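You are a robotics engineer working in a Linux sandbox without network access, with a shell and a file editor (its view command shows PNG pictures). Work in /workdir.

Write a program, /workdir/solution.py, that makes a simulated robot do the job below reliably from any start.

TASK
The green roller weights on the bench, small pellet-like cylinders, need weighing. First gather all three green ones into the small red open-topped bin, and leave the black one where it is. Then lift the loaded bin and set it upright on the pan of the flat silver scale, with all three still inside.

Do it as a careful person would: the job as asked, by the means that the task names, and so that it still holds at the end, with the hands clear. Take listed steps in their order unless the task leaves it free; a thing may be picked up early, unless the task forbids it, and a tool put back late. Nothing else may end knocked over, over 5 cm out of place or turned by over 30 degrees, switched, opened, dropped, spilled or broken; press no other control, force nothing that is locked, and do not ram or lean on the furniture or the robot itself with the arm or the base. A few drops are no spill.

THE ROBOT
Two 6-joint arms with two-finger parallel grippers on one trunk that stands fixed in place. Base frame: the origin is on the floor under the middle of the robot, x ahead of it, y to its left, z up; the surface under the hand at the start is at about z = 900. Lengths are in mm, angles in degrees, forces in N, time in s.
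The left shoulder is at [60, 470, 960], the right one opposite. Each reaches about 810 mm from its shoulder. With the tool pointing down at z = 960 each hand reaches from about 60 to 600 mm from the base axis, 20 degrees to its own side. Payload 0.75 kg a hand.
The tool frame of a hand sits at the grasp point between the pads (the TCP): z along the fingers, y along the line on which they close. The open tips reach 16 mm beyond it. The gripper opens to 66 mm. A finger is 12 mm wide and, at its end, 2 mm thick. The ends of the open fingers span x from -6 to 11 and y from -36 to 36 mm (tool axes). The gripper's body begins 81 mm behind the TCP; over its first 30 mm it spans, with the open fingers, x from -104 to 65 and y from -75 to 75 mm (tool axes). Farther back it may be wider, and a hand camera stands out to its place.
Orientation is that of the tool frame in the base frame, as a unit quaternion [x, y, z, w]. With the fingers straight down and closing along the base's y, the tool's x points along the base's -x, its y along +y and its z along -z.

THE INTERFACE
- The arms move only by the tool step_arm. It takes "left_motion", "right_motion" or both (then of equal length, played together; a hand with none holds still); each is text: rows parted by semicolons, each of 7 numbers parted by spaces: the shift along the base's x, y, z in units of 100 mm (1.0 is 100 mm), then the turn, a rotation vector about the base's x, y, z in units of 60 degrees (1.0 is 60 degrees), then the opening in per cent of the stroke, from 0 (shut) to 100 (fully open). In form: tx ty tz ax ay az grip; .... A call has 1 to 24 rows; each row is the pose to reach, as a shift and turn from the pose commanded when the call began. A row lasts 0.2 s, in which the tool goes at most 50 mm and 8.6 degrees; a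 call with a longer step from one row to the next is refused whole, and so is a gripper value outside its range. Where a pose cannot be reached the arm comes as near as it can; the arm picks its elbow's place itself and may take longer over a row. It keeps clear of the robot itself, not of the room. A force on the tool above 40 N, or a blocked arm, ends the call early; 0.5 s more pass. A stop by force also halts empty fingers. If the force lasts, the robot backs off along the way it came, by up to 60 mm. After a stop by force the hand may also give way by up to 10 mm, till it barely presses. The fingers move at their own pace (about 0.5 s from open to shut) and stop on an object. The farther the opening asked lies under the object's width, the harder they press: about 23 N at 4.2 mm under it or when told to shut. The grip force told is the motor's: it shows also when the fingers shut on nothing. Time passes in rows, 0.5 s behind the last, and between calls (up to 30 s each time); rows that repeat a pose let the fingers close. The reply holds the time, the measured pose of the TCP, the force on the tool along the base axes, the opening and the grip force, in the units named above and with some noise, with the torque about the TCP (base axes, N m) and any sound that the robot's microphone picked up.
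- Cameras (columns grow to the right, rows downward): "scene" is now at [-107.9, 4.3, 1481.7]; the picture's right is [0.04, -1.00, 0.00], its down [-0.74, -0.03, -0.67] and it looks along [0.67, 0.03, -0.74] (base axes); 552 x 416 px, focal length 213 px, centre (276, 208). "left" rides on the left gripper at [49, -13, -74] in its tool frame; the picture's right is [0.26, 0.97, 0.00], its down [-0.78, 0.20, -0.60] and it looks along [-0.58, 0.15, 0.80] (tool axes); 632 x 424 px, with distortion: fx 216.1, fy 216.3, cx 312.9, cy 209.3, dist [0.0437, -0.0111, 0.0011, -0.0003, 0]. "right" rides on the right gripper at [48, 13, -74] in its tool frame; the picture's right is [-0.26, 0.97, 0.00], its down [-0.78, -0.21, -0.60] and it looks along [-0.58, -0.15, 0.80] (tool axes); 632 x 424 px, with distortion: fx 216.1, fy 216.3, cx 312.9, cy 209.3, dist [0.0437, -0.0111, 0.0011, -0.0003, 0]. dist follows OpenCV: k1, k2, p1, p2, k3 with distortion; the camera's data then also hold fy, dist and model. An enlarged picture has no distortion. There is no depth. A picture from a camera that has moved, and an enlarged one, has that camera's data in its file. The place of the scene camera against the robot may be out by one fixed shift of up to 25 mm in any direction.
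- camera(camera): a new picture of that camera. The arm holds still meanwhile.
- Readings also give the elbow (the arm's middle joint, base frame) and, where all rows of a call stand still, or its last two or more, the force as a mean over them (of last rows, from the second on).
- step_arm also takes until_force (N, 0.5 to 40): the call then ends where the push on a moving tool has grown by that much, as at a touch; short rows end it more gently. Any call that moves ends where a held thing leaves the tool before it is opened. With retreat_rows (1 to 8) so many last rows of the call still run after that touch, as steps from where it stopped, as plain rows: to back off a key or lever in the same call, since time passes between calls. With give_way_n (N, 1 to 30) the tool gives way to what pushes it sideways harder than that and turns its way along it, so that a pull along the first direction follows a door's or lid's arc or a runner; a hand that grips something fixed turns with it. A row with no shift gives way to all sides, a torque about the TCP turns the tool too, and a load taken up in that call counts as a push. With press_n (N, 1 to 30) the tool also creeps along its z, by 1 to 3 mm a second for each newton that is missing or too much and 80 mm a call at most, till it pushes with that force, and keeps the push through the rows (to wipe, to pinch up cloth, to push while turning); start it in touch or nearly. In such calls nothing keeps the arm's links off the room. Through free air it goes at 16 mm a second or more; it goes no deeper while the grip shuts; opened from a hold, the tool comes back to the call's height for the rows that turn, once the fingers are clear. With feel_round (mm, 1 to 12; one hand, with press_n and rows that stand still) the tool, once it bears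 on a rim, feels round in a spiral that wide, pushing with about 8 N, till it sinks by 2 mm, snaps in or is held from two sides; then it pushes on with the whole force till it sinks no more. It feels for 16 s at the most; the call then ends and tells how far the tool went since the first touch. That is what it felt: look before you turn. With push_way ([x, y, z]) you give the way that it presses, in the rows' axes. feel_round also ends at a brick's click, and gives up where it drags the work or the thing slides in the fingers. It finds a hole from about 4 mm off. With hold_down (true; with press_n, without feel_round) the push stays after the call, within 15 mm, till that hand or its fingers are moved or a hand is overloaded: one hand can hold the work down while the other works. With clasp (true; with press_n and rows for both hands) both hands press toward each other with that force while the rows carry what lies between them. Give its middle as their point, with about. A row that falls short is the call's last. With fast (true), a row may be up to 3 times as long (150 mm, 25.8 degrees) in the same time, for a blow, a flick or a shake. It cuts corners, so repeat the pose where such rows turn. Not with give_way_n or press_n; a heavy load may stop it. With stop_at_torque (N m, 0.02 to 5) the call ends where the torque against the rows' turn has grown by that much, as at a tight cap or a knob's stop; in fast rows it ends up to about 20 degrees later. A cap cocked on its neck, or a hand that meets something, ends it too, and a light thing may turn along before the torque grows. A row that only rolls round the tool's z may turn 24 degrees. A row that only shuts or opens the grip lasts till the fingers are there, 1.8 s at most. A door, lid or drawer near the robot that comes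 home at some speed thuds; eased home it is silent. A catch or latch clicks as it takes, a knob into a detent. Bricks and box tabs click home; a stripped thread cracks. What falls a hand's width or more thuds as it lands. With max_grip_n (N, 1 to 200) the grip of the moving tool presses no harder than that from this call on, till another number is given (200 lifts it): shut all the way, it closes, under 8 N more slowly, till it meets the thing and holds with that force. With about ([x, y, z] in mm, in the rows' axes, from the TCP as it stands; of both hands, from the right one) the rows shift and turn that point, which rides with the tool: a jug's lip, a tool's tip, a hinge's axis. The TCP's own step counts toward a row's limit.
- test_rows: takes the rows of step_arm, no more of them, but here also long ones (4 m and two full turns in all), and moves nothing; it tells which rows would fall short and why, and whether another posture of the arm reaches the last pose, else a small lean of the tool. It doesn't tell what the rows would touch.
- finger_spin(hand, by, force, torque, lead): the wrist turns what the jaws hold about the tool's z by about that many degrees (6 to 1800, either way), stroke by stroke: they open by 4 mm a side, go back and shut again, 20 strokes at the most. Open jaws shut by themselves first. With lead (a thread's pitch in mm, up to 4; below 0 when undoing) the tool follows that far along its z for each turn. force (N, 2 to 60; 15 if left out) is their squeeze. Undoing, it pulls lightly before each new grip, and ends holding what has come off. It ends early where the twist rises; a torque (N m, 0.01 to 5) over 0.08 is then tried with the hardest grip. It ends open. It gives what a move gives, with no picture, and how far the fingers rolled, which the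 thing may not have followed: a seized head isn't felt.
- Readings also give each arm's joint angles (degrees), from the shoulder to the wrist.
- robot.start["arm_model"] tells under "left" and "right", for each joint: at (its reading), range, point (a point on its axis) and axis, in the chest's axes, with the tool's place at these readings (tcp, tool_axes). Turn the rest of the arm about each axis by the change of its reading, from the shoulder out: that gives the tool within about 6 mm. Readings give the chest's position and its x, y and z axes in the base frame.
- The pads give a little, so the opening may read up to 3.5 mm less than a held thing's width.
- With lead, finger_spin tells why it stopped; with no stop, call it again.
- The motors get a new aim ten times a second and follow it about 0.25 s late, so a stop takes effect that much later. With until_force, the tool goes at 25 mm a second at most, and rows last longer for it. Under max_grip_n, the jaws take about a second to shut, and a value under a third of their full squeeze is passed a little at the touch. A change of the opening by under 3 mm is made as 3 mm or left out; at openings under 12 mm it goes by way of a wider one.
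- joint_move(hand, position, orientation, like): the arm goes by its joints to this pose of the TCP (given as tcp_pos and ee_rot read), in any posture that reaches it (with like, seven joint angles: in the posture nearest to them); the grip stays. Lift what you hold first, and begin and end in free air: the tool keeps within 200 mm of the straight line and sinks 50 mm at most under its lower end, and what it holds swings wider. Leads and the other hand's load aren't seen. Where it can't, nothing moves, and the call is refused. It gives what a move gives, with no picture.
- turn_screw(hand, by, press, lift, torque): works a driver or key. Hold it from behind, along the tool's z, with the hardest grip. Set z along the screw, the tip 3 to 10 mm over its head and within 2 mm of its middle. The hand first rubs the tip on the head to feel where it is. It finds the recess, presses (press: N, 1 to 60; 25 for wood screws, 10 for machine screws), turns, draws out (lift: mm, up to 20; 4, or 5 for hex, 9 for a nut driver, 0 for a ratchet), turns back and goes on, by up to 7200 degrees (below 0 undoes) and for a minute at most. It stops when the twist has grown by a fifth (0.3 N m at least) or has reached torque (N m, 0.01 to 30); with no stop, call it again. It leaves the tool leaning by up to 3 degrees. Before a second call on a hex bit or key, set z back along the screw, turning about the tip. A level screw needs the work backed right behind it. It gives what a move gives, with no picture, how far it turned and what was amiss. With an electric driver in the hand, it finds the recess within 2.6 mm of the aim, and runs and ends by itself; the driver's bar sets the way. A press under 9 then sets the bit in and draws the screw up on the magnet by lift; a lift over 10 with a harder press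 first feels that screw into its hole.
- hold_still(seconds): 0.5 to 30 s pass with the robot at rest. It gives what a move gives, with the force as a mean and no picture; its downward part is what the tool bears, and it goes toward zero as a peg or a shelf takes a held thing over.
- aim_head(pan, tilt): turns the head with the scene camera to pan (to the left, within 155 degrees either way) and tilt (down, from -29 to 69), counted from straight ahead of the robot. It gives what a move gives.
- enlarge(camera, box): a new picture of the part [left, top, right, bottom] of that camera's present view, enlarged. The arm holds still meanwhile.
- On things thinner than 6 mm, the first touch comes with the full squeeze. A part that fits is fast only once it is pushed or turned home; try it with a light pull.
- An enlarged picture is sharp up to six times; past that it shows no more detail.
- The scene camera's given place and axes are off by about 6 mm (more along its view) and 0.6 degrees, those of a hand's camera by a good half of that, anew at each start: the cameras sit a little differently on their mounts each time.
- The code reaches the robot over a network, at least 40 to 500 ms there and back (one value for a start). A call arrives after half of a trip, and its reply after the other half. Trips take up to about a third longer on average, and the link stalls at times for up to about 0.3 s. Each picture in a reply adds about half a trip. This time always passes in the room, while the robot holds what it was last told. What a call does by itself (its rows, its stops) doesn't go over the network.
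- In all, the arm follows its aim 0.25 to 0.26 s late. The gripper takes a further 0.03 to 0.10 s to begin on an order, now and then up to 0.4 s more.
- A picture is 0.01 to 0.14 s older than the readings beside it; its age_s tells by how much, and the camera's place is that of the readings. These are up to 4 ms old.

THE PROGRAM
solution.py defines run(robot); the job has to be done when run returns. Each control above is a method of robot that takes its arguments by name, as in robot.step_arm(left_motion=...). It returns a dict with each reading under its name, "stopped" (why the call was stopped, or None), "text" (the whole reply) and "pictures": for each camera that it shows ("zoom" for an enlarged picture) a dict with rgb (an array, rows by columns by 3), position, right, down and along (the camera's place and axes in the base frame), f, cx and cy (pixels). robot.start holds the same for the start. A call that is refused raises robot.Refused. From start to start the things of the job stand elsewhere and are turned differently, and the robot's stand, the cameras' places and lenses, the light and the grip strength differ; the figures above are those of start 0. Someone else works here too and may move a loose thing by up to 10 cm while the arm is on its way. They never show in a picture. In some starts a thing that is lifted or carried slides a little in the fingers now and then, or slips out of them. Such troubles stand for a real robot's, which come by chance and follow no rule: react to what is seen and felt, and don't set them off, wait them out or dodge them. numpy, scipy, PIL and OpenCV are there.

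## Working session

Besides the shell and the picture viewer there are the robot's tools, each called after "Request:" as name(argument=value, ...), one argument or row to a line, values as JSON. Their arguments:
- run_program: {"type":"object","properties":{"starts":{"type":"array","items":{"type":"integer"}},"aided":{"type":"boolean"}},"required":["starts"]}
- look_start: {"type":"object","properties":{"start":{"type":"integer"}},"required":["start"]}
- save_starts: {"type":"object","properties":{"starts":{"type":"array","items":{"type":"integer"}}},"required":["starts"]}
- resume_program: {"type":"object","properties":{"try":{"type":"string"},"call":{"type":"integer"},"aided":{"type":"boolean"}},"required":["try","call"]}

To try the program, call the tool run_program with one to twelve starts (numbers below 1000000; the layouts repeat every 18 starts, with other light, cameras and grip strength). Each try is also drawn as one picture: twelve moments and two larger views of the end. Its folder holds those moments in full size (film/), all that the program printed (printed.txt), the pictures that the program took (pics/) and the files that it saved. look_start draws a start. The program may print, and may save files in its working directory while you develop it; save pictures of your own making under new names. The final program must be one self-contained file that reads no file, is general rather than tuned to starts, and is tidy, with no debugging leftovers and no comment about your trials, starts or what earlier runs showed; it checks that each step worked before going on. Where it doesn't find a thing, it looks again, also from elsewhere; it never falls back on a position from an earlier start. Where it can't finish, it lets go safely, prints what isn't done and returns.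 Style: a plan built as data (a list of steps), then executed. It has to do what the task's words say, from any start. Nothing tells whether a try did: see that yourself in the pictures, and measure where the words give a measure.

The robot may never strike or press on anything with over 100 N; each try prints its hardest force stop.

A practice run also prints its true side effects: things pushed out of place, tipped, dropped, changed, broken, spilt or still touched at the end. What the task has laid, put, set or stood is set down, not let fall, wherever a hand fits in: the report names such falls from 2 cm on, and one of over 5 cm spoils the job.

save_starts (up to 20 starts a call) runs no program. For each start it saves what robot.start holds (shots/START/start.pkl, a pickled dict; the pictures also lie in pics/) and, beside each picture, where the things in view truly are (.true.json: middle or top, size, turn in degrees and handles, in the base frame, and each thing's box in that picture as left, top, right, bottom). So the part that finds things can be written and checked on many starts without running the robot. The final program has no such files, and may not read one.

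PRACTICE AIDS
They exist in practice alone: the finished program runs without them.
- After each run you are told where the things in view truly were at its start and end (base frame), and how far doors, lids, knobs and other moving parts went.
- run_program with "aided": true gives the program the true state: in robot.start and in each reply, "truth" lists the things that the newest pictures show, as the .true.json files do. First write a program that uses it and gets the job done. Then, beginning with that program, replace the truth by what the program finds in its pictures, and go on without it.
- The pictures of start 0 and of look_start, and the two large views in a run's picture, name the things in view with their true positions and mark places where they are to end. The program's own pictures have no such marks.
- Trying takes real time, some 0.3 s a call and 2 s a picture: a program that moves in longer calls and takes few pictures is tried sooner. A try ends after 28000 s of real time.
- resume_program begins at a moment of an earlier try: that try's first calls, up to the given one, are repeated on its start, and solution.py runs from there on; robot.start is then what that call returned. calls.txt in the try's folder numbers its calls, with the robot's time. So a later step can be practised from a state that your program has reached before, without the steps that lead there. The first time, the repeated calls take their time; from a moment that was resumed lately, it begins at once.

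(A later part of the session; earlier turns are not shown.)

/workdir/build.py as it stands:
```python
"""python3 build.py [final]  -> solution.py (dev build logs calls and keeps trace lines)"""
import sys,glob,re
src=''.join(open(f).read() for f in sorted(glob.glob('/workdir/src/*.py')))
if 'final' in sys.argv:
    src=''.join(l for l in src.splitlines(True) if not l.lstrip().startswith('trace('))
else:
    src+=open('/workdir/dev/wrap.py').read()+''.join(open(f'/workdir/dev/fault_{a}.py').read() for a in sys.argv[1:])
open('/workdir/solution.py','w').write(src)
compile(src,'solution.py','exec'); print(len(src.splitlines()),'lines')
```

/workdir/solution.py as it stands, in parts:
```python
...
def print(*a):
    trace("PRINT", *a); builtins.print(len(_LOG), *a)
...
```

Request:
run_program(
  starts=[752799,319326,893037,440934,956034,832483,890809,787167],
  aided=false,
)

```text
start 752799: the program ran to its end; ended at 324 s after 189 calls; force stops 0; side effects: none; picture: runs/017_start752799/film.png
truly, at the start (base frame, mm): sixteen gram roller weight middle [495.0, -129.0, 909.0], turned 51.0 degrees; parts bin middle [546.0, 45.0, 926.0], turned 162.0 degrees; sixteen gram roller weight middle [431.0, -105.0, 909.0], turned 120.0 degrees; sixteen gram roller weight middle [442.0, -199.0, 909.0], turned -39.0 degrees; parts scale pan top [528.0, 210.0, 918.0], turned -90.0 degrees; parts scale tare button middle [424.0, 155.0, 919.0], slid to -0.0 (shut 0.0, open 2.0); worn roller weight middle [440.0, 60.0, 909.0], turned 90.0 degrees; parts scale middle [510.0, 210.0, 909.0], turned -90.0 degrees
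truly, at the end (base frame, mm): sixteen gram roller weight middle [540.0, 231.0, 930.0], turned 114.0 degrees; parts bin middle [528.0, 212.0, 944.0], turned 177.0 degrees; sixteen gram roller weight middle [540.0, 197.0, 930.0], turned 144.0 degrees; sixteen gram roller weight middle [514.0, 213.0, 930.0], turned 28.0 degrees; parts scale pan top [528.0, 210.0, 918.0], turned -90.0 degrees; cloth middle [484.0, -504.0, 905.0], its own corners [[525.0, -553.0, 901.0], [528.0, -547.0, 902.0], [531.0, -543.0, 903.0], [524.0, -547.0, 906.0]], 29% lying open; flat lead battery middle [520.0, 550.0, 959.0], turned -90.0 degrees; parts scale middle [510.0, 210.0, 909.0], turned -90.0 degrees; worn roller weight middle [440.0, 60.0, 909.0], turned 90.0 degrees
truly, parts that move: parts scale tare button slides from 0 (shut) to 2 (open) mm: -0 at the start, -0 to -0 on the way, -0 at the end; load key slides from 0 (shut) to 4 (open) mm: -0 at the start, -0 to -0 on the way, -0 at the end; injector fuel head turns from 0 (shut) to 85 (open) degrees: 85 at the start, 85 to 85 on the way, 85 at the end; charger mode dial turns from 0 (shut) to 120 (open) degrees: 0 at the start, 0 to 0 on the way, 0 at the end; injector test key slides from 0 (shut) to 4 (open) mm: -0 at the start, -0 to -0 on the way, -0 at the end
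189 Done: the bin stands on the pan with the three green rollers.

start 319326: the program ran to its end; ended at 265 s after 144 calls; force stops 0; side effects: none; picture: runs/017_start319326/film.png
truly, at the start (base frame, mm): sixteen gram roller weight middle [436.0, -181.0, 909.0], turned 39.0 degrees; parts bin middle [481.0, -20.0, 926.0], turned -101.0 degrees; sixteen gram roller weight middle [380.0, -54.0, 909.0], turned 49.0 degrees; sixteen gram roller weight middle [552.0, -152.0, 909.0], turned 75.0 degrees; parts scale pan top [478.0, 160.0, 918.0], turned -90.0 degrees; parts scale tare button middle [374.0, 105.0, 919.0], slid to -0.0 (shut 0.0, open 2.0); worn roller weight middle [390.0, 10.0, 909.0], turned 90.0 degrees; parts scale middle [460.0, 160.0, 909.0], turned -90.0 degrees; test plug lead middle [656.0, 17.0, 910.0]; test plug middle [680.0, 110.0, 942.0], turned 90.0 degrees
truly, at the end (base frame, mm): sixteen gram roller weight middle [455.0, 170.0, 930.0], turned 34.0 degrees; parts bin middle [477.0, 157.0, 944.0], turned -90.0 degrees; sixteen gram roller weight middle [484.0, 175.0, 930.0], turned 57.0 degrees; sixteen gram roller weight middle [466.0, 138.0, 930.0], turned 136.0 degrees; parts scale pan top [478.0, 160.0, 918.0], turned -90.0 degrees; flat lead battery middle [470.0, 500.0, 959.0], turned -90.0 degrees; cloth middle [434.0, -554.0, 905.0], its own corners [[475.0, -603.0, 901.0], [478.0, -597.0, 902.0], [481.0, -593.0, 903.0], [474.0, -597.0, 906.0]], 29% lying open; parts scale middle [460.0, 160.0, 909.0], turned -90.0 degrees; charging plug lead middle [654.0, 338.0, 910.0]; worn roller weight middle [390.0, 10.0, 909.0], turned 90.0 degrees
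truly, parts that move: parts scale tare button slides from 0 (shut) to 2 (open) mm: -0 at the start, -0 to -0 on the way, -0 at the end; load key slides from 0 (shut) to 4 (open) mm: -0 at the start, -0 to -0 on the way, -0 at the end; injector fuel head turns from 0 (shut) to 85 (open) degrees: 85 at the start, 85 to 85 on the way, 85 at the end; injector test key slides from 0 (shut) to 4 (open) mm: -0 at the start, -0 to -0 on the way, -0 at the end; charger mode dial turns from 0 (shut) to 120 (open) degrees: 0 at the start, 0 to 0 on the way, 0 at the end
144 Done: the bin stands on the pan with the three green rollers.

start 893037: the program ran to its end; ended at 353 s after 184 calls; force stops 0; side effects: none; picture: runs/017_start893037/film.png
truly, at the start (base frame, mm): sixteen gram roller weight middle [495.0, -129.0, 909.0], turned 51.0 degrees; parts bin middle [546.0, 45.0, 926.0], turned 162.0 degrees; sixteen gram roller weight middle [431.0, -105.0, 909.0], turned 120.0 degrees; sixteen gram roller weight middle [442.0, -199.0, 909.0], turned -39.0 degrees; parts scale pan top [528.0, 210.0, 918.0], turned -90.0 degrees; parts scale tare button middle [424.0, 155.0, 919.0], slid to -0.0 (shut 0.0, open 2.0); worn roller weight middle [440.0, 60.0, 909.0], turned 90.0 degrees; parts scale middle [510.0, 210.0, 909.0], turned -90.0 degrees
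truly, at the end (base frame, mm): sixteen gram roller weight middle [515.0, 220.0, 930.0], turned 116.0 degrees; parts bin middle [528.0, 213.0, 944.0], turned 178.0 degrees; sixteen gram roller weight middle [542.0, 199.0, 930.0], turned 145.0 degrees; sixteen gram roller weight middle [548.0, 241.0, 930.0], turned 42.0 degrees; parts scale pan top [528.0, 210.0, 918.0], turned -90.0 degrees; cloth middle [484.0, -504.0, 905.0], its own corners [[525.0, -553.0, 901.0], [528.0, -547.0, 902.0], [531.0, -543.0, 903.0], [524.0, -547.0, 906.0]], 29% lying open; flat lead battery middle [520.0, 550.0, 959.0], turned -90.0 degrees; parts scale middle [510.0, 210.0, 909.0], turned -90.0 degrees; worn roller weight middle [440.0, 60.0, 909.0], turned 90.0 degrees
truly, parts that move: parts scale tare button slides from 0 (shut) to 2 (open) mm: -0 at the start, -0 to -0 on the way, -0 at the end; load key slides from 0 (shut) to 4 (open) mm: -0 at the start, -0 to -0 on the way, -0 at the end; charger mode dial turns from 0 (shut) to 120 (open) degrees: 0 at the start, 0 to 0 on the way, 0 at the end; injector fuel head turns from 0 (shut) to 85 (open) degrees: 85 at the start, 85 to 85 on the way, 85 at the end; injector test key slides from 0 (shut) to 4 (open) mm: -0 at the start, -0 to -0 on the way, -0 at the end
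184 Done: the bin stands on the pan with the three green rollers.

start 440934: the program ran to its end; ended at 254 s after 141 calls; force stops 0; side effects: none; picture: runs/017_start440934/film.png
truly, at the start (base frame, mm): sixteen gram roller weight middle [436.0, -181.0, 909.0], turned 39.0 degrees; parts bin middle [481.0, -20.0, 926.0], turned -101.0 degrees; sixteen gram roller weight middle [380.0, -54.0, 909.0], turned 49.0 degrees; sixteen gram roller weight middle [552.0, -152.0, 909.0], turned 75.0 degrees; parts scale pan top [478.0, 160.0, 918.0], turned -90.0 degrees; parts scale tare button middle [374.0, 105.0, 919.0], slid to -0.0 (shut 0.0, open 2.0); worn roller weight middle [390.0, 10.0, 909.0], turned 90.0 degrees; parts scale middle [460.0, 160.0, 909.0], turned -90.0 degrees; test plug lead middle [656.0, 17.0, 910.0]; test plug middle [680.0, 110.0, 942.0], turned 90.0 degrees
truly, at the end (base frame, mm): sixteen gram roller weight middle [469.0, 186.0, 930.0], turned 92.0 degrees; parts bin middle [479.0, 159.0, 944.0], turned -91.0 degrees; sixteen gram roller weight middle [487.0, 156.0, 930.0], turned 72.0 degrees; sixteen gram roller weight middle [457.0, 150.0, 930.0], turned 41.0 degrees; parts scale pan top [478.0, 160.0, 918.0], turned -90.0 degrees; flat lead battery middle [470.0, 500.0, 959.0], turned -90.0 degrees; cloth middle [434.0, -554.0, 905.0], its own corners [[475.0, -603.0, 901.0], [478.0, -597.0, 902.0], [481.0, -593.0, 903.0], [474.0, -597.0, 906.0]], 29% lying open; parts scale middle [460.0, 160.0, 909.0], turned -90.0 degrees; charging plug lead middle [654.0, 338.0, 910.0]; worn roller weight middle [390.0, 10.0, 909.0], turned 90.0 degrees
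truly, parts that move: parts scale tare button slides from 0 (shut) to 2 (open) mm: -0 at the start, -0 to -0 on the way, -0 at the end; load key slides from 0 (shut) to 4 (open) mm: -0 at the start, -0 to -0 on the way, -0 at the end; injector fuel head turns from 0 (shut) to 85 (open) degrees: 85 at the start, 85 to 85 on the way, 85 at the end; injector test key slides from 0 (shut) to 4 (open) mm: -0 at the start, -0 to -0 on the way, -0 at the end; charger mode dial turns from 0 (shut) to 120 (open) degrees: 0 at the start, 0 to 0 on the way, 0 at the end
141 Done: the bin stands on the pan with the three green rollers.

start 956034: the program ran to its end; ended at 318 s after 183 calls; force stops 0; side effects: none; picture: runs/017_start956034/film.png
truly, at the start (base frame, mm): sixteen gram roller weight middle [452.0, -115.0, 909.0], turned 143.0 degrees; parts bin middle [468.0, 72.0, 926.0], turned -91.0 degrees; sixteen gram roller weight middle [365.0, -4.0, 909.0], turned -86.0 degrees; sixteen gram roller weight middle [501.0, -87.0, 909.0], turned 48.0 degrees; parts scale pan top [428.0, 260.0, 918.0], turned -90.0 degrees; worn roller weight middle [340.0, 110.0, 909.0], turned 90.0 degrees; parts scale tare button middle [324.0, 205.0, 919.0], slid to -0.0 (shut 0.0, open 2.0); parts scale middle [410.0, 260.0, 909.0], turned -90.0 degrees; test plug lead middle [606.0, 117.0, 910.0]; test plug middle [630.0, 210.0, 942.0], turned 90.0 degrees; cloth middle [384.0, -454.0, 905.0], its own corners [[426.0, -503.0, 901.0], [428.0, -496.0, 902.0], [431.0, -493.0, 903.0], [425.0, -496.0, 906.0]], 29% lying open
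truly, at the end (base frame, mm): sixteen gram roller weight middle [405.0, 253.0, 930.0], turned -140.0 degrees; parts bin middle [431.0, 258.0, 944.0], turned -90.0 degrees; sixteen gram roller weight middle [437.0, 248.0, 930.0], turned -102.0 degrees; sixteen gram roller weight middle [421.0, 277.0, 930.0], turned 35.0 degrees; parts scale pan top [428.0, 260.0, 918.0], turned -90.0 degrees; cloth middle [384.0, -454.0, 905.0], its own corners [[426.0, -503.0, 901.0], [428.0, -496.0, 902.0], [431.0, -493.0, 903.0], [425.0, -496.0, 906.0]], 29% lying open; parts scale tare button middle [324.0, 205.0, 919.0], slid to -0.0 (shut 0.0, open 2.0); parts scale middle [410.0, 260.0, 909.0], turned -90.0 degrees; flat lead battery middle [420.0, 600.0, 959.0], turned -90.0 degrees; worn roller weight middle [340.0, 110.0, 909.0], turned 90.0 degrees; soldering iron lead middle [511.0, -577.0, 906.0]; charging plug lead middle [604.0, 438.0, 910.0]; test plug middle [630.0, 210.0, 942.0], turned 90.0 degrees; charging plug middle [630.0, 530.0, 942.0], turned 90.0 degrees
truly, parts that move: parts scale tare button slides from 0 (shut) to 2 (open) mm: -0 at the start, -0 to -0 on the way, -0 at the end; load key slides from 0 (shut) to 4 (open) mm: -0 at the start, -0 to -0 on the way, -0 at the end; injector fuel head turns from 0 (shut) to 85 (open) degrees: 85 at the start, 85 to 85 on the way, 85 at the end; injector test key slides from 0 (shut) to 4 (open) mm: -0 at the start, -0 to -0 on the way, -0 at the end; charger mode dial turns from 0 (shut) to 120 (open) degrees: 0 at the start, 0 to 0 on the way, 0 at the end
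183 Done: the bin stands on the pan with the three green rollers.

start 832483: the program ran to its end; ended at 421 s after 211 calls; force stops 0; side effects: none; picture: runs/017_start832483/film.png
truly, at the start (base frame, mm): sixteen gram roller weight middle [575.0, -68.0, 909.0], turned 59.0 degrees; parts bin middle [466.0, 38.0, 926.0], turned 166.0 degrees; sixteen gram roller weight middle [373.0, -151.0, 909.0], turned 179.0 degrees; sixteen gram roller weight middle [505.0, -153.0, 909.0], turned 81.0 degrees; parts scale pan top [428.0, 210.0, 918.0], turned -90.0 degrees; parts scale tare button middle [324.0, 155.0, 919.0], slid to -0.0 (shut 0.0, open 2.0); worn roller weight middle [340.0, 60.0, 909.0], turned 90.0 degrees; parts scale middle [410.0, 210.0, 909.0], turned -90.0 degrees; test plug lead middle [606.0, 67.0, 910.0]; test plug middle [630.0, 160.0, 942.0], turned 90.0 degrees; cloth middle [384.0, -504.0, 905.0], its own corners [[425.0, -553.0, 901.0], [428.0, -547.0, 902.0], [431.0, -543.0, 903.0], [424.0, -547.0, 906.0]], 29% lying open; injector fuel head middle [735.0, -200.0, 1172.0], turned to 85.0 degrees (shut 0.0, open 85.0)
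truly, at the end (base frame, mm): sixteen gram roller weight middle [430.0, 208.0, 930.0], turned 136.0 degrees; parts bin middle [430.0, 209.0, 944.0], turned 179.0 degrees; sixteen gram roller weight middle [457.0, 219.0, 930.0], turned -109.0 degrees; sixteen gram roller weight middle [423.0, 236.0, 930.0], turned 76.0 degrees; parts scale pan top [428.0, 210.0, 918.0], turned -90.0 degrees; flat lead battery middle [420.0, 550.0, 959.0], turned -90.0 degrees; cloth middle [384.0, -504.0, 905.0], its own corners [[425.0, -553.0, 901.0], [428.0, -547.0, 902.0], [431.0, -543.0, 903.0], [424.0, -547.0, 906.0]], 29% lying open; parts scale middle [410.0, 210.0, 909.0], turned -90.0 degrees; charging plug lead middle [604.0, 388.0, 910.0]; worn roller weight middle [340.0, 60.0, 909.0], turned 90.0 degrees; charging plug middle [630.0, 480.0, 942.0], turned 90.0 degrees; soldering iron lead middle [511.0, -628.0, 906.0]; charger mode dial middle [690.0, 430.0, 969.0], turned to 0.0 degrees (shut 0.0, open 120.0); test plug middle [630.0, 160.0, 942.0], turned 90.0 degrees
truly, parts that move: parts scale tare button slides from 0 (shut) to 2 (open) mm: -0 at the start, -0 to -0 on the way, -0 at the end; injector fuel head turns from 0 (shut) to 85 (open) degrees: 85 at the start, 85 to 85 on the way, 85 at the end; load key slides from 0 (shut) to 4 (open) mm: -0 at the start, -0 to -0 on the way, -0 at the end; charger mode dial turns from 0 (shut) to 120 (open) degrees: 0 at the start, 0 to 0 on the way, 0 at the end; injector test key slides from 0 (shut) to 4 (open) mm: -0 at the start, -0 to -0 on the way, -0 at the end
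211 Done: the bin stands on the pan with the three green rollers.

start 890809: the program ran to its end; ended at 323 s after 166 calls; force stops 0; side effects: none; picture: runs/017_start890809/film.png
truly, at the start (base frame, mm): sixteen gram roller weight middle [544.0, -53.0, 909.0], turned -21.0 degrees; parts bin middle [651.0, -174.0, 926.0], turned 112.0 degrees; sixteen gram roller weight middle [479.0, -79.0, 909.0], turned -89.0 degrees; sixteen gram roller weight middle [430.0, -163.0, 909.0], turned -109.0 degrees; parts scale pan top [528.0, 110.0, 918.0], turned -90.0 degrees; parts scale tare button middle [424.0, 55.0, 919.0], slid to -0.0 (shut 0.0, open 2.0); worn roller weight middle [440.0, -40.0, 909.0], turned 90.0 degrees; parts scale middle [510.0, 110.0, 909.0], turned -90.0 degrees
truly, at the end (base frame, mm): sixteen gram roller weight middle [557.0, 106.0, 932.0], turned 114.0 degrees; parts bin middle [537.0, 111.0, 944.0], turned 179.0 degrees; sixteen gram roller weight middle [534.0, 89.0, 930.0], turned -67.0 degrees; sixteen gram roller weight middle [564.0, 131.0, 930.0], turned -34.0 degrees; parts scale pan top [528.0, 110.0, 918.0], turned -90.0 degrees; flat lead battery middle [520.0, 450.0, 959.0], turned -90.0 degrees; cloth middle [484.0, -604.0, 905.0], its own corners [[525.0, -653.0, 901.0], [528.0, -647.0, 902.0], [531.0, -643.0, 903.0], [524.0, -647.0, 906.0]], 29% lying open; parts scale middle [510.0, 110.0, 909.0], turned -90.0 degrees; worn roller weight middle [440.0, -40.0, 909.0], turned 90.0 degrees
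truly, parts that move: parts scale tare button slides from 0 (shut) to 2 (open) mm: -0 at the start, -0 to -0 on the way, -0 at the end; injector test key slides from 0 (shut) to 4 (open) mm: -0 at the start, -0 to -0 on the way, -0 at the end; injector fuel head turns from 0 (shut) to 85 (open) degrees: 85 at the start, 85 to 85 on the way, 85 at the end; load key slides from 0 (shut) to 4 (open) mm: -0 at the start, -0 to -0 on the way, -0 at the end; springs drawer slides from 0 (shut) to 115 (open) mm: -0 at the start, -0 to -0 on the way, -0 at the end; charger mode dial turns from 0 (shut) to 120 (open) degrees: 0 at the start, 0 to 0 on the way, 0 at the end; oil seals drawer slides from 0 (shut) to 115 (open) mm: 0 at the start, 0 to 0 on the way, 0 at the end
166 Done: the bin stands on the pan with the three green rollers.

start 787167: the program ran to its end; ended at 364 s after 172 calls; force stops 0; side effects: none; picture: runs/017_start787167/film.png
truly, at the start (base frame, mm): sixteen gram roller weight middle [613.0, -155.0, 909.0], turned 27.0 degrees; parts bin middle [515.0, -113.0, 926.0], turned 0.0 degrees; sixteen gram roller weight middle [395.0, -51.0, 909.0], turned -11.0 degrees; sixteen gram roller weight middle [384.0, -107.0, 909.0], turned -6.0 degrees; parts scale pan top [478.0, 160.0, 918.0], turned -90.0 degrees; parts scale tare button middle [374.0, 105.0, 919.0], slid to -0.0 (shut 0.0, open 2.0); worn roller weight middle [390.0, 10.0, 909.0], turned 90.0 degrees; parts scale middle [460.0, 160.0, 909.0], turned -90.0 degrees; cloth middle [434.0, -554.0, 905.0], its own corners [[475.0, -603.0, 901.0], [478.0, -597.0, 902.0], [481.0, -593.0, 903.0], [474.0, -597.0, 906.0]], 29% lying open; soldering iron lead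 middle [561.0, -678.0, 906.0]; soldering iron middle [647.0, -794.0, 940.0], turned -90.0 degrees
truly, at the end (base frame, mm): sixteen gram roller weight middle [485.0, 189.0, 930.0], turned 97.0 degrees; parts bin middle [478.0, 158.0, 944.0], turned -1.0 degrees; sixteen gram roller weight middle [475.0, 161.0, 930.0], turned -63.0 degrees; sixteen gram roller weight middle [504.0, 144.0, 930.0], turned -54.0 degrees; parts scale pan top [478.0, 160.0, 918.0], turned -90.0 degrees; flat lead battery middle [470.0, 500.0, 959.0], turned -90.0 degrees; cloth middle [434.0, -554.0, 905.0], its own corners [[475.0, -603.0, 901.0], [478.0, -597.0, 902.0], [481.0, -593.0, 903.0], [474.0, -597.0, 906.0]], 29% lying open; parts scale middle [460.0, 160.0, 909.0], turned -90.0 degrees; parts scale tare button middle [374.0, 105.0, 919.0], slid to -0.0 (shut 0.0, open 2.0); charging plug lead middle [654.0, 338.0, 910.0]; charging plug middle [680.0, 430.0, 942.0], turned 90.0 degrees; worn roller weight middle [390.0, 10.0, 909.0], turned 90.0 degrees
truly, parts that move: parts scale tare button slides from 0 (shut) to 2 (open) mm: -0 at the start, -0 to -0 on the way, -0 at the end; injector fuel head turns from 0 (shut) to 85 (open) degrees: 85 at the start, 85 to 85 on the way, 85 at the end; load key slides from 0 (shut) to 4 (open) mm: -0 at the start, -0 to -0 on the way, -0 at the end; injector test key slides from 0 (shut) to 4 (open) mm: -0 at the start, -0 to -0 on the way, -0 at the end; charger mode dial turns from 0 (shut) to 120 (open) degrees: 0 at the start, 0 to 0 on the way, 0 at the end; springs drawer slides from 0 (shut) to 115 (open) mm: -0 at the start, -0 to -0 on the way, -0 at the end
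172 Done: the bin stands on the pan with the three green rollers.
```

```bash
cd /workdir; grep -E "slot|hand greens|held bin|set it|lift|gripped|grip " runs/017_start890809/trace.txt | cut -c1-190 | tail -32; for d in runs/017*; do echo $d $(grep "held bin" $d/trace.txt | sed 's/.*\] \[\(.*\)\] \(.*\)/\1/' | awk '{printf "%s ",$NF}'); done
```

```text
43   slot 0.60 [16.0 -18.0 28.6] 40.00 14.42
57   hand greens ([670.3 -155.7 911.5] 0.63 False True)
66   gripped 21.10 [3.7 0.00 12.3]
68 set it into the bin
68   slot 0.60 [-16.0 -6.0 28.7] 40.00 14.90
80   hand greens ([672.6 -191.6 911.4] 0.64 False True) ([670.7 -156.2 911.4] 0.62 False True)
89   gripped 21.40 [4.1 0.00 12.1]
91 set it into the bin
91   slot 0.76 [-4.0 10.0 19.9] 30.00 4.90
102   hand greens ([655.4 -186.1 914.0] 0.72 True True) ([673.0 -190.2 911.5] 0.41 False True) ([671.1 -156.4 911.5] 0.62 False True)
108   hand greens ([654.8 -186.2 913.6] 0.69 True True) ([672.5 -191.1 911.1] 0.43 False True) ([670.9 -156.1 911.1] 0.63 False True)
108 lift the bin
108   grip 4.87 [-48.5 4.0 24.0] 35.00
114   gripped 2.00
116   held bin [653.5 -176.6 944.2] [-0.54 -0.23 -0.20] 0.24 28.61 0.90
116 set it down on open bench
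118   held bin [585.7 -155.0 945.2] [-0.26 -0.26 -0.92] 0.67 27.88 0.99
120   held bin [516.2 -138.5 943.6] [-0.07 -0.15 -1.2] 0.39 27.58 0.98
122   held bin [457.5 -123.6 943.0] [-0.00 -0.30 -0.73] 0.12 28.07 0.98
125   held bin [454.2 -124.2 908.1] [-0.00 -0.17 -0.59] 0.55 28.21 0.98
132   hand greens ([443.7 -100.4 909.3] 0.68 False True) ([463.2 -138.1 909.3] 0.74 False True) ([477.0 -113.2 909.3] 0.62 False True)
132 lift the bin
132   grip 8.26 [48.5 -10.0 24.0] 45.00
142   gripped 2.00
144   held bin [454.0 -126.1 945.8] [-0.00 0.06 0.27] 0.10 29.69 0.94
144 set it down on the pan
146   held bin [479.1 -48.4 943.2] [-0.00 0.07 0.11] 0.31 29.56 0.94
148   held bin [503.7 31.5 945.5] [-0.00 0.10 0.23] 0.10 29.66 0.94
150   held bin [530.6 110.8 943.1] [0.00 -0.05 0.22] 0.21 29.64 0.93
153   held bin [528.8 110.7 928.9] [0.00 0.00 0.00] 0.48 29.42 0.93
159   hand greens ([565.2 132.4 926.4] 0.72 False True) ([557.2 105.3 928.9] 0.65 True True) ([535.0 89.3 926.4] 0.60 False True)
165   hand greens ([564.6 132.3 926.4] 0.71 False True) ([557.6 104.3 928.9] 0.64 True True) ([535.3 88.8 926.4] 0.58 False True)
runs/017_start319326 -3.8 -5.4 -5.2 -4.9 -5.4
runs/017_start440934 -1.7 -1.4 -1.3 -1.2 -1.1
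runs/017_start752799 1.3 1.4 1.7 1.3 0.04
runs/017_start787167 -0.84 -0.63 -0.64 -1.4 -3.2 -2.7 -3.3 -2.7 -2.7
runs/017_start832483 1.7 1.3 1.3 1.1 1.3
runs/017_start890809 -0.20 -0.92 -1.2 -0.73 -0.59 0.27 0.11 0.23 0.22 0.00
runs/017_start893037 0.15 0.04 0.15 0.68 0.32
runs/017_start956034 -3.0 -2.6 -2.5 -2.6 -2.3
```

```bash
cd /workdir && python3 build.py final && python3 dev/lint.py && md5sum solution.py && cp solution.py bak/final_v2.py && cp -r src bak/src8 && python3 -c "
import random; random.seed(11)
print([18*random.randrange(1000,55000)+l for l in range(18)])"
```

```text
1705 lines
longest 120 over120 0
['        trials = [(level, 0)] + [(scale.place[2], step) for step in (0, 18, 36, 54) if apart(spot, scale.place) < 130]', '        for (floor, step), yaw in itertools.product(trials, range(0, 360, 18)):']
d2589c39a2d2c0fc14c7fdbcc40ab193  solution.py
[551646, 678331, 939548, 567291, 551002, 617063, 710898, 242017, 235826, 966321, 621874, 579233, 761034, 742261, 953438, 237633, 129040, 544823]
```

Request:
run_program(
  starts=[551646,678331,939548,567291,551002,617063,710898,242017,235826],
  aided=false,
)

```text
start 551646: the program ran to its end; ended at 332 s after 190 calls; force stops 0; side effects: none; picture: runs/018_start551646/film.png
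truly, at the start (base frame, mm): sixteen gram roller weight middle [452.0, -115.0, 909.0], turned 143.0 degrees; parts bin middle [468.0, 72.0, 926.0], turned -91.0 degrees; sixteen gram roller weight middle [365.0, -4.0, 909.0], turned -86.0 degrees; sixteen gram roller weight middle [501.0, -87.0, 909.0], turned 48.0 degrees; parts scale pan top [428.0, 260.0, 918.0], turned -90.0 degrees; parts scale tare button middle [324.0, 205.0, 919.0], slid to -0.0 (shut 0.0, open 2.0); worn roller weight middle [340.0, 110.0, 909.0], turned 90.0 degrees; parts scale middle [410.0, 260.0, 909.0], turned -90.0 degrees; test plug middle [630.0, 210.0, 942.0], turned 90.0 degrees; test plug lead middle [606.0, 117.0, 910.0]; cloth middle [384.0, -454.0, 905.0], its own corners [[425.0, -503.0, 901.0], [428.0, -497.0, 902.0], [431.0, -493.0, 903.0], [424.0, -497.0, 906.0]], 29% lying open; load key middle [701.0, 200.0, 934.0], slid to -0.0 (shut 0.0, open 4.0)
truly, at the end (base frame, mm): sixteen gram roller weight middle [446.0, 260.0, 930.0], turned -142.0 degrees; parts bin middle [427.0, 259.0, 944.0], turned -92.0 degrees; sixteen gram roller weight middle [416.0, 232.0, 930.0], turned -119.0 degrees; sixteen gram roller weight middle [414.0, 280.0, 930.0], turned 36.0 degrees; parts scale pan top [428.0, 260.0, 918.0], turned -90.0 degrees; cloth middle [384.0, -454.0, 905.0], its own corners [[425.0, -503.0, 901.0], [428.0, -497.0, 902.0], [431.0, -493.0, 903.0], [424.0, -497.0, 906.0]], 29% lying open; parts scale tare button middle [324.0, 205.0, 919.0], slid to -0.0 (shut 0.0, open 2.0); parts scale middle [410.0, 260.0, 909.0], turned -90.0 degrees; flat lead battery middle [420.0, 600.0, 959.0], turned -90.0 degrees; worn roller weight middle [340.0, 110.0,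 909.0], turned 90.0 degrees; soldering iron lead middle [511.0, -578.0, 906.0]; charging plug lead middle [604.0, 438.0, 910.0]; test plug middle [630.0, 210.0, 942.0], turned 90.0 degrees; charging plug middle [630.0, 530.0, 942.0], turned 90.0 degrees
truly, parts that move: parts scale tare button slides from 0 (shut) to 2 (open) mm: -0 at the start, -0 to -0 on the way, -0 at the end; load key slides from 0 (shut) to 4 (open) mm: -0 at the start, -0 to -0 on the way, -0 at the end; injector fuel head turns from 0 (shut) to 85 (open) degrees: 85 at the start, 85 to 85 on the way, 85 at the end; injector test key slides from 0 (shut) to 4 (open) mm: -0 at the start, -0 to -0 on the way, -0 at the end; charger mode dial turns from 0 (shut) to 120 (open) degrees: 0 at the start, 0 to 0 on the way, 0 at the end
Done: the bin stands on the pan with the three green rollers.

start 678331: the program ran to its end; ended at 429 s after 202 calls; force stops 0; side effects: none; picture: runs/018_start678331/film.png
truly, at the start (base frame, mm): sixteen gram roller weight middle [575.0, -68.0, 909.0], turned 59.0 degrees; parts bin middle [466.0, 38.0, 926.0], turned 166.0 degrees; sixteen gram roller weight middle [373.0, -151.0, 909.0], turned 179.0 degrees; sixteen gram roller weight middle [505.0, -153.0, 909.0], turned 81.0 degrees; parts scale pan top [428.0, 210.0, 918.0], turned -90.0 degrees; parts scale tare button middle [324.0, 155.0, 919.0], slid to -0.0 (shut 0.0, open 2.0); worn roller weight middle [340.0, 60.0, 909.0], turned 90.0 degrees; parts scale middle [410.0, 210.0, 909.0], turned -90.0 degrees; test plug lead middle [606.0, 67.0, 910.0]; test plug middle [630.0, 160.0, 942.0], turned 90.0 degrees
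truly, at the end (base frame, mm): sixteen gram roller weight middle [425.0, 203.0, 930.0], turned 122.0 degrees; parts bin middle [430.0, 208.0, 944.0], turned 179.0 degrees; sixteen gram roller weight middle [456.0, 218.0, 930.0], turned -109.0 degrees; sixteen gram roller weight middle [420.0, 235.0, 930.0], turned 73.0 degrees; parts scale pan top [428.0, 210.0, 918.0], turned -90.0 degrees; flat lead battery middle [420.0, 550.0, 959.0], turned -90.0 degrees; cloth middle [384.0, -504.0, 905.0], its own corners [[426.0, -553.0, 901.0], [428.0, -546.0, 902.0], [431.0, -543.0, 903.0], [425.0, -546.0, 906.0]], 29% lying open; parts scale middle [410.0, 210.0, 909.0], turned -90.0 degrees; parts scale tare button middle [324.0, 155.0, 919.0], slid to -0.0 (shut 0.0, open 2.0); charging plug lead middle [604.0, 388.0, 910.0]; worn roller weight middle [340.0, 60.0, 909.0], turned 90.0 degrees; charging plug middle [630.0, 480.0, 942.0], turned 90.0 degrees; soldering iron lead middle [511.0, -627.0, 906.0]; charger mode dial middle [690.0, 430.0, 969.0], turned to 0.0 degrees (shut 0.0, open 120.0)
truly, parts that move: parts scale tare button slides from 0 (shut) to 2 (open) mm: -0 at the start, -0 to -0 on the way, -0 at the end; charger mode dial turns from 0 (shut) to 120 (open) degrees: 0 at the start, 0 to 0 on the way, 0 at the end; load key slides from 0 (shut) to 4 (open) mm: -0 at the start, -0 to -0 on the way, -0 at the end; injector fuel head turns from 0 (shut) to 85 (open) degrees: 85 at the start, 85 to 85 on the way, 85 at the end; injector test key slides from 0 (shut) to 4 (open) mm: -0 at the start, -0 to -0 on the way, -0 at the end
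Done: the bin stands on the pan with the three green rollers.

start 939548: the program ran to its end; ended at 274 s after 167 calls; force stops 0; side effects: none; picture: runs/018_start939548/film.png
truly, at the start (base frame, mm): sixteen gram roller weight middle [453.0, -49.0, 909.0], turned 90.0 degrees; parts bin middle [458.0, 53.0, 926.0], turned -23.0 degrees; sixteen gram roller weight middle [364.0, -64.0, 909.0], turned 91.0 degrees; sixteen gram roller weight middle [329.0, 70.0, 909.0], turned 4.0 degrees; parts scale pan top [428.0, 310.0, 918.0], turned -90.0 degrees; worn roller weight middle [340.0, 160.0, 909.0], turned 90.0 degrees; parts scale tare button middle [324.0, 255.0, 919.0], slid to -0.0 (shut 0.0, open 2.0); parts scale middle [410.0, 310.0, 909.0], turned -90.0 degrees; test plug lead middle [606.0, 167.0, 910.0]; test plug middle [630.0, 260.0, 942.0], turned 90.0 degrees; cloth middle [384.0, -404.0, 905.0], its own corners [[425.0, -453.0, 901.0], [428.0, -447.0, 902.0], [431.0, -443.0, 903.0], [424.0, -447.0, 906.0]], 29% lying open
truly, at the end (base frame, mm): sixteen gram roller weight middle [401.0, 293.0, 930.0], turned 167.0 degrees; parts bin middle [427.0, 310.0, 944.0], turned 1.0 degrees; sixteen gram roller weight middle [426.0, 317.0, 930.0], turned 164.0 degrees; sixteen gram roller weight middle [452.0, 298.0, 930.0], turned 61.0 degrees; parts scale pan top [428.0, 310.0, 918.0], turned -90.0 degrees; cloth middle [384.0, -404.0, 905.0], its own corners [[425.0, -453.0, 901.0], [428.0, -447.0, 902.0], [431.0, -443.0, 903.0], [424.0, -447.0, 906.0]], 29% lying open; parts scale middle [410.0, 310.0, 909.0], turned -90.0 degrees; worn roller weight middle [340.0, 160.0, 909.0], turned 90.0 degrees; flat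 lead battery middle [420.0, 650.0, 959.0], turned -90.0 degrees; soldering iron lead middle [511.0, -528.0, 906.0]; charging plug lead middle [604.0, 488.0, 910.0]; test plug middle [630.0, 260.0, 942.0], turned 90.0 degrees; soldering iron middle [597.0, -644.0, 940.0], turned -90.0 degrees
truly, parts that move: parts scale tare button slides from 0 (shut) to 2 (open) mm: -0 at the start, -0 to -0 on the way, -0 at the end; load key slides from 0 (shut) to 4 (open) mm: -0 at the start, -0 to -0 on the way, -0 at the end; injector fuel head turns from 0 (shut) to 85 (open) degrees: 85 at the start, 85 to 85 on the way, 85 at the end; injector test key slides from 0 (shut) to 4 (open) mm: -0 at the start, -0 to -0 on the way, -0 at the end; charger mode dial turns from 0 (shut) to 120 (open) degrees: 0 at the start, 0 to 0 on the way, 0 at the end
Done: the bin stands on the pan with the three green rollers.

start 567291: the program ran to its end; ended at 314 s after 180 calls; force stops 0; side effects: none; picture: runs/018_start567291/film.png
truly, at the start (base frame, mm): sixteen gram roller weight middle [495.0, -129.0, 909.0], turned 51.0 degrees; parts bin middle [546.0, 45.0, 926.0], turned 162.0 degrees; sixteen gram roller weight middle [431.0, -105.0, 909.0], turned 120.0 degrees; sixteen gram roller weight middle [442.0, -199.0, 909.0], turned -39.0 degrees; parts scale pan top [528.0, 210.0, 918.0], turned -90.0 degrees; parts scale tare button middle [424.0, 155.0, 919.0], slid to -0.0 (shut 0.0, open 2.0); worn roller weight middle [440.0, 60.0, 909.0], turned 90.0 degrees; parts scale middle [510.0, 210.0, 909.0], turned -90.0 degrees; cloth middle [484.0, -504.0, 905.0], its own corners [[525.0, -553.0, 901.0], [528.0, -547.0, 902.0], [531.0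, -543.0, 903.0], [524.0, -547.0, 906.0]], 29% lying open; solder reel middle [460.0, -952.0, 937.0], turned -90.0 degrees; soldering iron lead middle [611.0, -628.0, 906.0]
truly, at the end (base frame, mm): sixteen gram roller weight middle [551.0, 186.0, 930.0], turned 104.0 degrees; parts bin middle [529.0, 208.0, 944.0], turned 179.0 degrees; sixteen gram roller weight middle [561.0, 227.0, 930.0], turned 178.0 degrees; sixteen gram roller weight middle [530.0, 222.0, 930.0], turned 45.0 degrees; parts scale pan top [528.0, 210.0, 918.0], turned -90.0 degrees; cloth middle [484.0, -504.0, 905.0], its own corners [[525.0, -553.0, 901.0], [528.0, -547.0, 902.0], [531.0, -543.0, 903.0], [524.0, -547.0, 906.0]], 29% lying open; flat lead battery middle [520.0, 550.0, 959.0], turned -90.0 degrees; parts scale middle [510.0, 210.0, 909.0], turned -90.0 degrees; worn roller weight middle [440.0, 60.0, 909.0], turned 90.0 degrees
truly, parts that move: parts scale tare button slides from 0 (shut) to 2 (open) mm: -0 at the start, -0 to -0 on the way, -0 at the end; load key slides from 0 (shut) to 4 (open) mm: -0 at the start, -0 to -0 on the way, -0 at the end; charger mode dial turns from 0 (shut) to 120 (open) degrees: 0 at the start, 0 to 0 on the way, 0 at the end; injector fuel head turns from 0 (shut) to 85 (open) degrees: 85 at the start, 85 to 85 on the way, 85 at the end; injector test key slides from 0 (shut) to 4 (open) mm: -0 at the start, -0 to -0 on the way, -0 at the end
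Done: the bin stands on the pan with the three green rollers.

start 551002: the program ran to its end; ended at 284 s after 168 calls; force stops 0; side effects: none; picture: runs/018_start551002/film.png
truly, at the start (base frame, mm): sixteen gram roller weight middle [413.0, -124.0, 909.0], turned 179.0 degrees; parts bin middle [441.0, 107.0, 926.0], turned 100.0 degrees; sixteen gram roller weight middle [331.0, 62.0, 909.0], turned -43.0 degrees; sixteen gram roller weight middle [325.0, 1.0, 909.0], turned 26.0 degrees; parts scale pan top [428.0, 310.0, 918.0], turned -90.0 degrees; parts scale tare button middle [324.0, 255.0, 919.0], slid to -0.0 (shut 0.0, open 2.0); worn roller weight middle [340.0, 160.0, 909.0], turned 90.0 degrees; cloth middle [384.0, -404.0, 905.0], its own corners [[425.0, -453.0, 901.0], [428.0, -447.0, 902.0], [431.0, -443.0, 903.0], [424.0, -447.0, 906.0]], 29% lying open; parts scale middle [410.0, 310.0, 909.0], turned -90.0 degrees; soldering iron lead middle [511.0, -528.0, 906.0]; soldering iron middle [597.0, -644.0, 940.0], turned -90.0 degrees; test plug lead middle [606.0, 167.0, 910.0]; test plug middle [630.0, 260.0, 942.0], turned 90.0 degrees
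truly, at the end (base frame, mm): sixteen gram roller weight middle [448.0, 335.0, 930.0], turned 162.0 degrees; parts bin middle [429.0, 311.0, 944.0], turned 89.0 degrees; sixteen gram roller weight middle [447.0, 302.0, 930.0], turned -46.0 degrees; sixteen gram roller weight middle [409.0, 313.0, 930.0], turned 87.0 degrees; parts scale pan top [428.0, 310.0, 918.0], turned -90.0 degrees; parts scale tare button middle [324.0, 255.0, 919.0], slid to -0.0 (shut 0.0, open 2.0); cloth middle [384.0, -404.0, 905.0], its own corners [[425.0, -453.0, 901.0], [428.0, -447.0, 902.0], [431.0, -443.0, 903.0], [424.0, -447.0, 906.0]], 29% lying open; parts scale middle [410.0, 310.0, 909.0], turned -90.0 degrees; worn roller weight middle [340.0, 160.0, 909.0], turned 90.0 degrees; flat lead battery middle [420.0, 650.0, 959.0], turned -90.0 degrees; soldering iron lead middle [511.0, -528.0, 906.0]; charging plug lead middle [604.0, 488.0, 910.0]; test plug middle [630.0, 260.0, 942.0], turned 90.0 degrees; soldering iron middle [597.0, -644.0, 940.0], turned -90.0 degrees; test plug lead middle [606.0, 167.0, 910.0]
truly, parts that move: parts scale tare button slides from 0 (shut) to 2 (open) mm: -0 at the start, -0 to -0 on the way, -0 at the end; load key slides from 0 (shut) to 4 (open) mm: -0 at the start, -0 to -0 on the way, -0 at the end; injector fuel head turns from 0 (shut) to 85 (open) degrees: 85 at the start, 85 to 85 on the way, 85 at the end; injector test key slides from 0 (shut) to 4 (open) mm: -0 at the start, -0 to -0 on the way, -0 at the end; charger mode dial turns from 0 (shut) to 120 (open) degrees: 0 at the start, 0 to 0 on the way, 0 at the end
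Done: the bin stands on the pan with the three green rollers.

start 617063: the program ran to its end; ended at 232 s after 138 calls; force stops 0; side effects: none; picture: runs/018_start617063/film.png
truly, at the start (base frame, mm): sixteen gram roller weight middle [501.0, -35.0, 909.0], turned -76.0 degrees; parts bin middle [438.0, 209.0, 926.0], turned 0.0 degrees; sixteen gram roller weight middle [420.0, 22.0, 909.0], turned 89.0 degrees; sixteen gram roller weight middle [459.0, 2.0, 909.0], turned 105.0 degrees; parts scale pan top [428.0, 360.0, 918.0], turned -90.0 degrees; worn roller weight middle [340.0, 210.0, 909.0], turned 90.0 degrees; parts scale tare button middle [324.0, 305.0, 919.0], slid to -0.0 (shut 0.0, open 2.0); cloth middle [384.0, -354.0, 905.0], its own corners [[425.0, -403.0, 901.0], [428.0, -397.0, 902.0], [431.0, -393.0, 903.0], [424.0, -397.0, 906.0]], 29% lying open; parts scale middle [410.0, 360.0, 909.0], turned -90.0 degrees; soldering iron lead middle [511.0, -478.0, 906.0]; soldering iron middle [597.0, -594.0, 940.0], turned -90.0 degrees; test plug lead middle [606.0, 217.0, 910.0]; test plug middle [630.0, 310.0, 942.0], turned 90.0 degrees; solder reel middle [360.0, -802.0, 937.0], turned -90.0 degrees; wire splice in its holder middle [500.0, -770.0, 935.0], turned -90.0 degrees
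truly, at the end (base frame, mm): sixteen gram roller weight middle [412.0, 369.0, 930.0], turned -29.0 degrees; parts bin middle [429.0, 363.0, 944.0], turned 0.0 degrees; sixteen gram roller weight middle [452.0, 364.0, 930.0], turned 155.0 degrees; sixteen gram roller weight middle [434.0, 334.0, 930.0], turned 66.0 degrees; parts scale pan top [428.0, 360.0, 918.0], turned -90.0 degrees; parts scale tare button middle [324.0, 305.0, 919.0], slid to -0.0 (shut 0.0, open 2.0); parts scale middle [410.0, 360.0, 909.0], turned -90.0 degrees; cloth middle [384.0, -354.0, 905.0], its own corners [[425.0, -403.0, 901.0], [428.0, -397.0, 902.0], [431.0, -393.0, 903.0], [424.0, -397.0, 906.0]], 29% lying open; worn roller weight middle [340.0, 210.0, 909.0], turned 90.0 degrees; soldering iron lead middle [511.0, -478.0, 906.0]; flat lead battery middle [420.0, 700.0, 959.0], turned -90.0 degrees; test plug middle [630.0, 310.0, 942.0], turned 90.0 degrees; soldering iron middle [597.0, -594.0, 940.0], turned -90.0 degrees; charging plug lead middle [604.0, 538.0, 910.0]; test plug lead middle [606.0, 217.0, 910.0]
truly, parts that move: parts scale tare button slides from 0 (shut) to 2 (open) mm: -0 at the start, -0 to -0 on the way, -0 at the end; load key slides from 0 (shut) to 4 (open) mm: -0 at the start, -0 to -0 on the way, -0 at the end; injector fuel head turns from 0 (shut) to 85 (open) degrees: 85 at the start, 85 to 85 on the way, 85 at the end; injector test key slides from 0 (shut) to 4 (open) mm: -0 at the start, -0 to -0 on the way, -0 at the end; charger mode dial turns from 0 (shut) to 120 (open) degrees: 0 at the start, 0 to 0 on the way, 0 at the end
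Done: the bin stands on the pan with the three green rollers.

start 710898: the program ran to its end; ended at 270 s after 147 calls; force stops 0; side effects: none; picture: runs/018_start710898/film.png
truly, at the start (base frame, mm): sixteen gram roller weight middle [436.0, -181.0, 909.0], turned 39.0 degrees; parts bin middle [481.0, -20.0, 926.0], turned -101.0 degrees; sixteen gram roller weight middle [380.0, -54.0, 909.0], turned 49.0 degrees; sixteen gram roller weight middle [552.0, -152.0, 909.0], turned 75.0 degrees; parts scale pan top [478.0, 160.0, 918.0], turned -90.0 degrees; parts scale tare button middle [374.0, 105.0, 919.0], slid to -0.0 (shut 0.0, open 2.0); worn roller weight middle [390.0, 10.0, 909.0], turned 90.0 degrees; parts scale middle [460.0, 160.0, 909.0], turned -90.0 degrees; test plug lead middle [656.0, 17.0, 910.0]; test plug middle [680.0, 110.0, 942.0], turned 90.0 degrees
truly, at the end (base frame, mm): sixteen gram roller weight middle [480.0, 160.0, 930.0], turned 94.0 degrees; parts bin middle [477.0, 157.0, 944.0], turned -91.0 degrees; sixteen gram roller weight middle [462.0, 185.0, 930.0], turned 82.0 degrees; sixteen gram roller weight middle [508.0, 167.0, 930.0], turned 73.0 degrees; parts scale pan top [478.0, 160.0, 918.0], turned -90.0 degrees; flat lead battery middle [470.0, 500.0, 959.0], turned -90.0 degrees; cloth middle [434.0, -554.0, 905.0], its own corners [[476.0, -603.0, 901.0], [478.0, -596.0, 902.0], [481.0, -593.0, 903.0], [475.0, -596.0, 906.0]], 29% lying open; parts scale middle [460.0, 160.0, 909.0], turned -90.0 degrees; charging plug lead middle [654.0, 338.0, 910.0]; worn roller weight middle [390.0, 10.0, 909.0], turned 90.0 degrees
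truly, parts that move: parts scale tare button slides from 0 (shut) to 2 (open) mm: -0 at the start, -0 to -0 on the way, -0 at the end; load key slides from 0 (shut) to 4 (open) mm: -0 at the start, -0 to -0 on the way, -0 at the end; injector fuel head turns from 0 (shut) to 85 (open) degrees: 85 at the start, 85 to 85 on the way, 85 at the end; injector test key slides from 0 (shut) to 4 (open) mm: -0 at the start, -0 to -0 on the way, -0 at the end; charger mode dial turns from 0 (shut) to 120 (open) degrees: 0 at the start, 0 to 0 on the way, 0 at the end
Done: the bin stands on the pan with the three green rollers.

start 242017: the program ran to its end; ended at 305 s after 167 calls; force stops 0; side effects: none; picture: runs/018_start242017/film.png
truly, at the start (base frame, mm): sixteen gram roller weight middle [544.0, -53.0, 909.0], turned -21.0 degrees; parts bin middle [651.0, -174.0, 926.0], turned 112.0 degrees; sixteen gram roller weight middle [479.0, -79.0, 909.0], turned -89.0 degrees; sixteen gram roller weight middle [430.0, -163.0, 909.0], turned -109.0 degrees; parts scale pan top [528.0, 110.0, 918.0], turned -90.0 degrees; parts scale tare button middle [424.0, 55.0, 919.0], slid to -0.0 (shut 0.0, open 2.0); worn roller weight middle [440.0, -40.0, 909.0], turned 90.0 degrees; parts scale middle [510.0, 110.0, 909.0], turned -90.0 degrees
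truly, at the end (base frame, mm): sixteen gram roller weight middle [538.0, 98.0, 930.0], turned 27.0 degrees; parts bin middle [538.0, 109.0, 944.0], turned 178.0 degrees; sixteen gram roller weight middle [522.0, 128.0, 930.0], turned -29.0 degrees; sixteen gram roller weight middle [559.0, 126.0, 930.0], turned -74.0 degrees; parts scale pan top [528.0, 110.0, 918.0], turned -90.0 degrees; flat lead battery middle [520.0, 450.0, 959.0], turned -90.0 degrees; cloth middle [484.0, -604.0, 905.0], its own corners [[525.0, -653.0, 901.0], [528.0, -647.0, 902.0], [531.0, -643.0, 903.0], [524.0, -647.0, 906.0]], 29% lying open; parts scale middle [510.0, 110.0, 909.0], turned -90.0 degrees; worn roller weight middle [440.0, -40.0, 909.0], turned 90.0 degrees
truly, parts that move: parts scale tare button slides from 0 (shut) to 2 (open) mm: -0 at the start, -0 to -0 on the way, -0 at the end; injector test key slides from 0 (shut) to 4 (open) mm: -0 at the start, -0 to -0 on the way, -0 at the end; injector fuel head turns from 0 (shut) to 85 (open) degrees: 85 at the start, 85 to 85 on the way, 85 at the end; load key slides from 0 (shut) to 4 (open) mm: -0 at the start, -0 to -0 on the way, -0 at the end; springs drawer slides from 0 (shut) to 115 (open) mm: -0 at the start, -0 to -0 on the way, -0 at the end; charger mode dial turns from 0 (shut) to 120 (open) degrees: 0 at the start, 0 to 0 on the way, 0 at the end; oil seals drawer slides from 0 (shut) to 115 (open) mm: 0 at the start, 0 to 0 on the way, 0 at the end
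Done: the bin stands on the pan with the three green rollers.

start 235826: the program ran to its end; ended at 321 s after 185 calls; force stops 0; side effects: none; picture: runs/018_start235826/film.png
truly, at the start (base frame, mm): sixteen gram roller weight middle [510.0, -197.0, 909.0], turned -114.0 degrees; parts bin middle [450.0, 42.0, 926.0], turned 118.0 degrees; sixteen gram roller weight middle [308.0, -103.0, 909.0], turned -32.0 degrees; sixteen gram roller weight middle [349.0, -199.0, 909.0], turned 114.0 degrees; parts scale pan top [428.0, 210.0, 918.0], turned -90.0 degrees; parts scale tare button middle [324.0, 155.0, 919.0], slid to -0.0 (shut 0.0, open 2.0); worn roller weight middle [340.0, 60.0, 909.0], turned 90.0 degrees; parts scale middle [410.0, 210.0, 909.0], turned -90.0 degrees; cloth middle [384.0, -504.0, 905.0], its own corners [[426.0, -553.0, 901.0], [428.0, -546.0, 902.0], [431.0, -543.0, 903.0], [425.0, -546.0, 906.0]], 29% lying open; test plug lead middle [606.0, 67.0, 910.0]; test plug middle [630.0, 160.0, 942.0], turned 90.0 degrees; injector fuel head middle [735.0, -200.0, 1172.0], turned to 85.0 degrees (shut 0.0, open 85.0); injector test key middle [700.0, -300.0, 949.0], slid to -0.0 (shut 0.0, open 4.0)
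truly, at the end (base frame, mm): sixteen gram roller weight middle [423.0, 238.0, 930.0], turned -102.0 degrees; parts bin middle [430.0, 212.0, 944.0], turned 92.0 degrees; sixteen gram roller weight middle [424.0, 182.0, 930.0], turned -70.0 degrees; sixteen gram roller weight middle [441.0, 208.0, 930.0], turned 101.0 degrees; parts scale pan top [428.0, 210.0, 918.0], turned -90.0 degrees; cloth middle [384.0, -504.0, 905.0], its own corners [[426.0, -553.0, 901.0], [428.0, -546.0, 902.0], [431.0, -543.0, 903.0], [425.0, -546.0, 906.0]], 29% lying open; flat lead battery middle [420.0, 550.0, 959.0], turned -90.0 degrees; parts scale middle [410.0, 210.0, 909.0], turned -90.0 degrees; charging plug lead middle [604.0, 388.0, 910.0]; worn roller weight middle [340.0, 60.0, 909.0], turned 90.0 degrees; charging plug middle [630.0, 480.0, 942.0], turned 90.0 degrees; soldering iron lead middle [511.0, -627.0, 906.0]; charger mode dial middle [690.0, 430.0, 969.0], turned to 0.0 degrees (shut 0.0, open 120.0)
truly, parts that move: parts scale tare button slides from 0 (shut) to 2 (open) mm: -0 at the start, -0 to -0 on the way, -0 at the end; injector fuel head turns from 0 (shut) to 85 (open) degrees: 85 at the start, 85 to 85 on the way, 85 at the end; injector test key slides from 0 (shut) to 4 (open) mm: -0 at the start, -0 to -0 on the way, -0 at the end; charger mode dial turns from 0 (shut) to 120 (open) degrees: 0 at the start, 0 to 0 on the way, 0 at the end; load key slides from 0 (shut) to 4 (open) mm: -0 at the start, -0 to -0 on the way, -0 at the end
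Done: the bin stands on the pan with the three green rollers.
```

```bash
cd /workdir; md5sum solution.py
```

```text
d2589c39a2d2c0fc14c7fdbcc40ab193  solution.py
```

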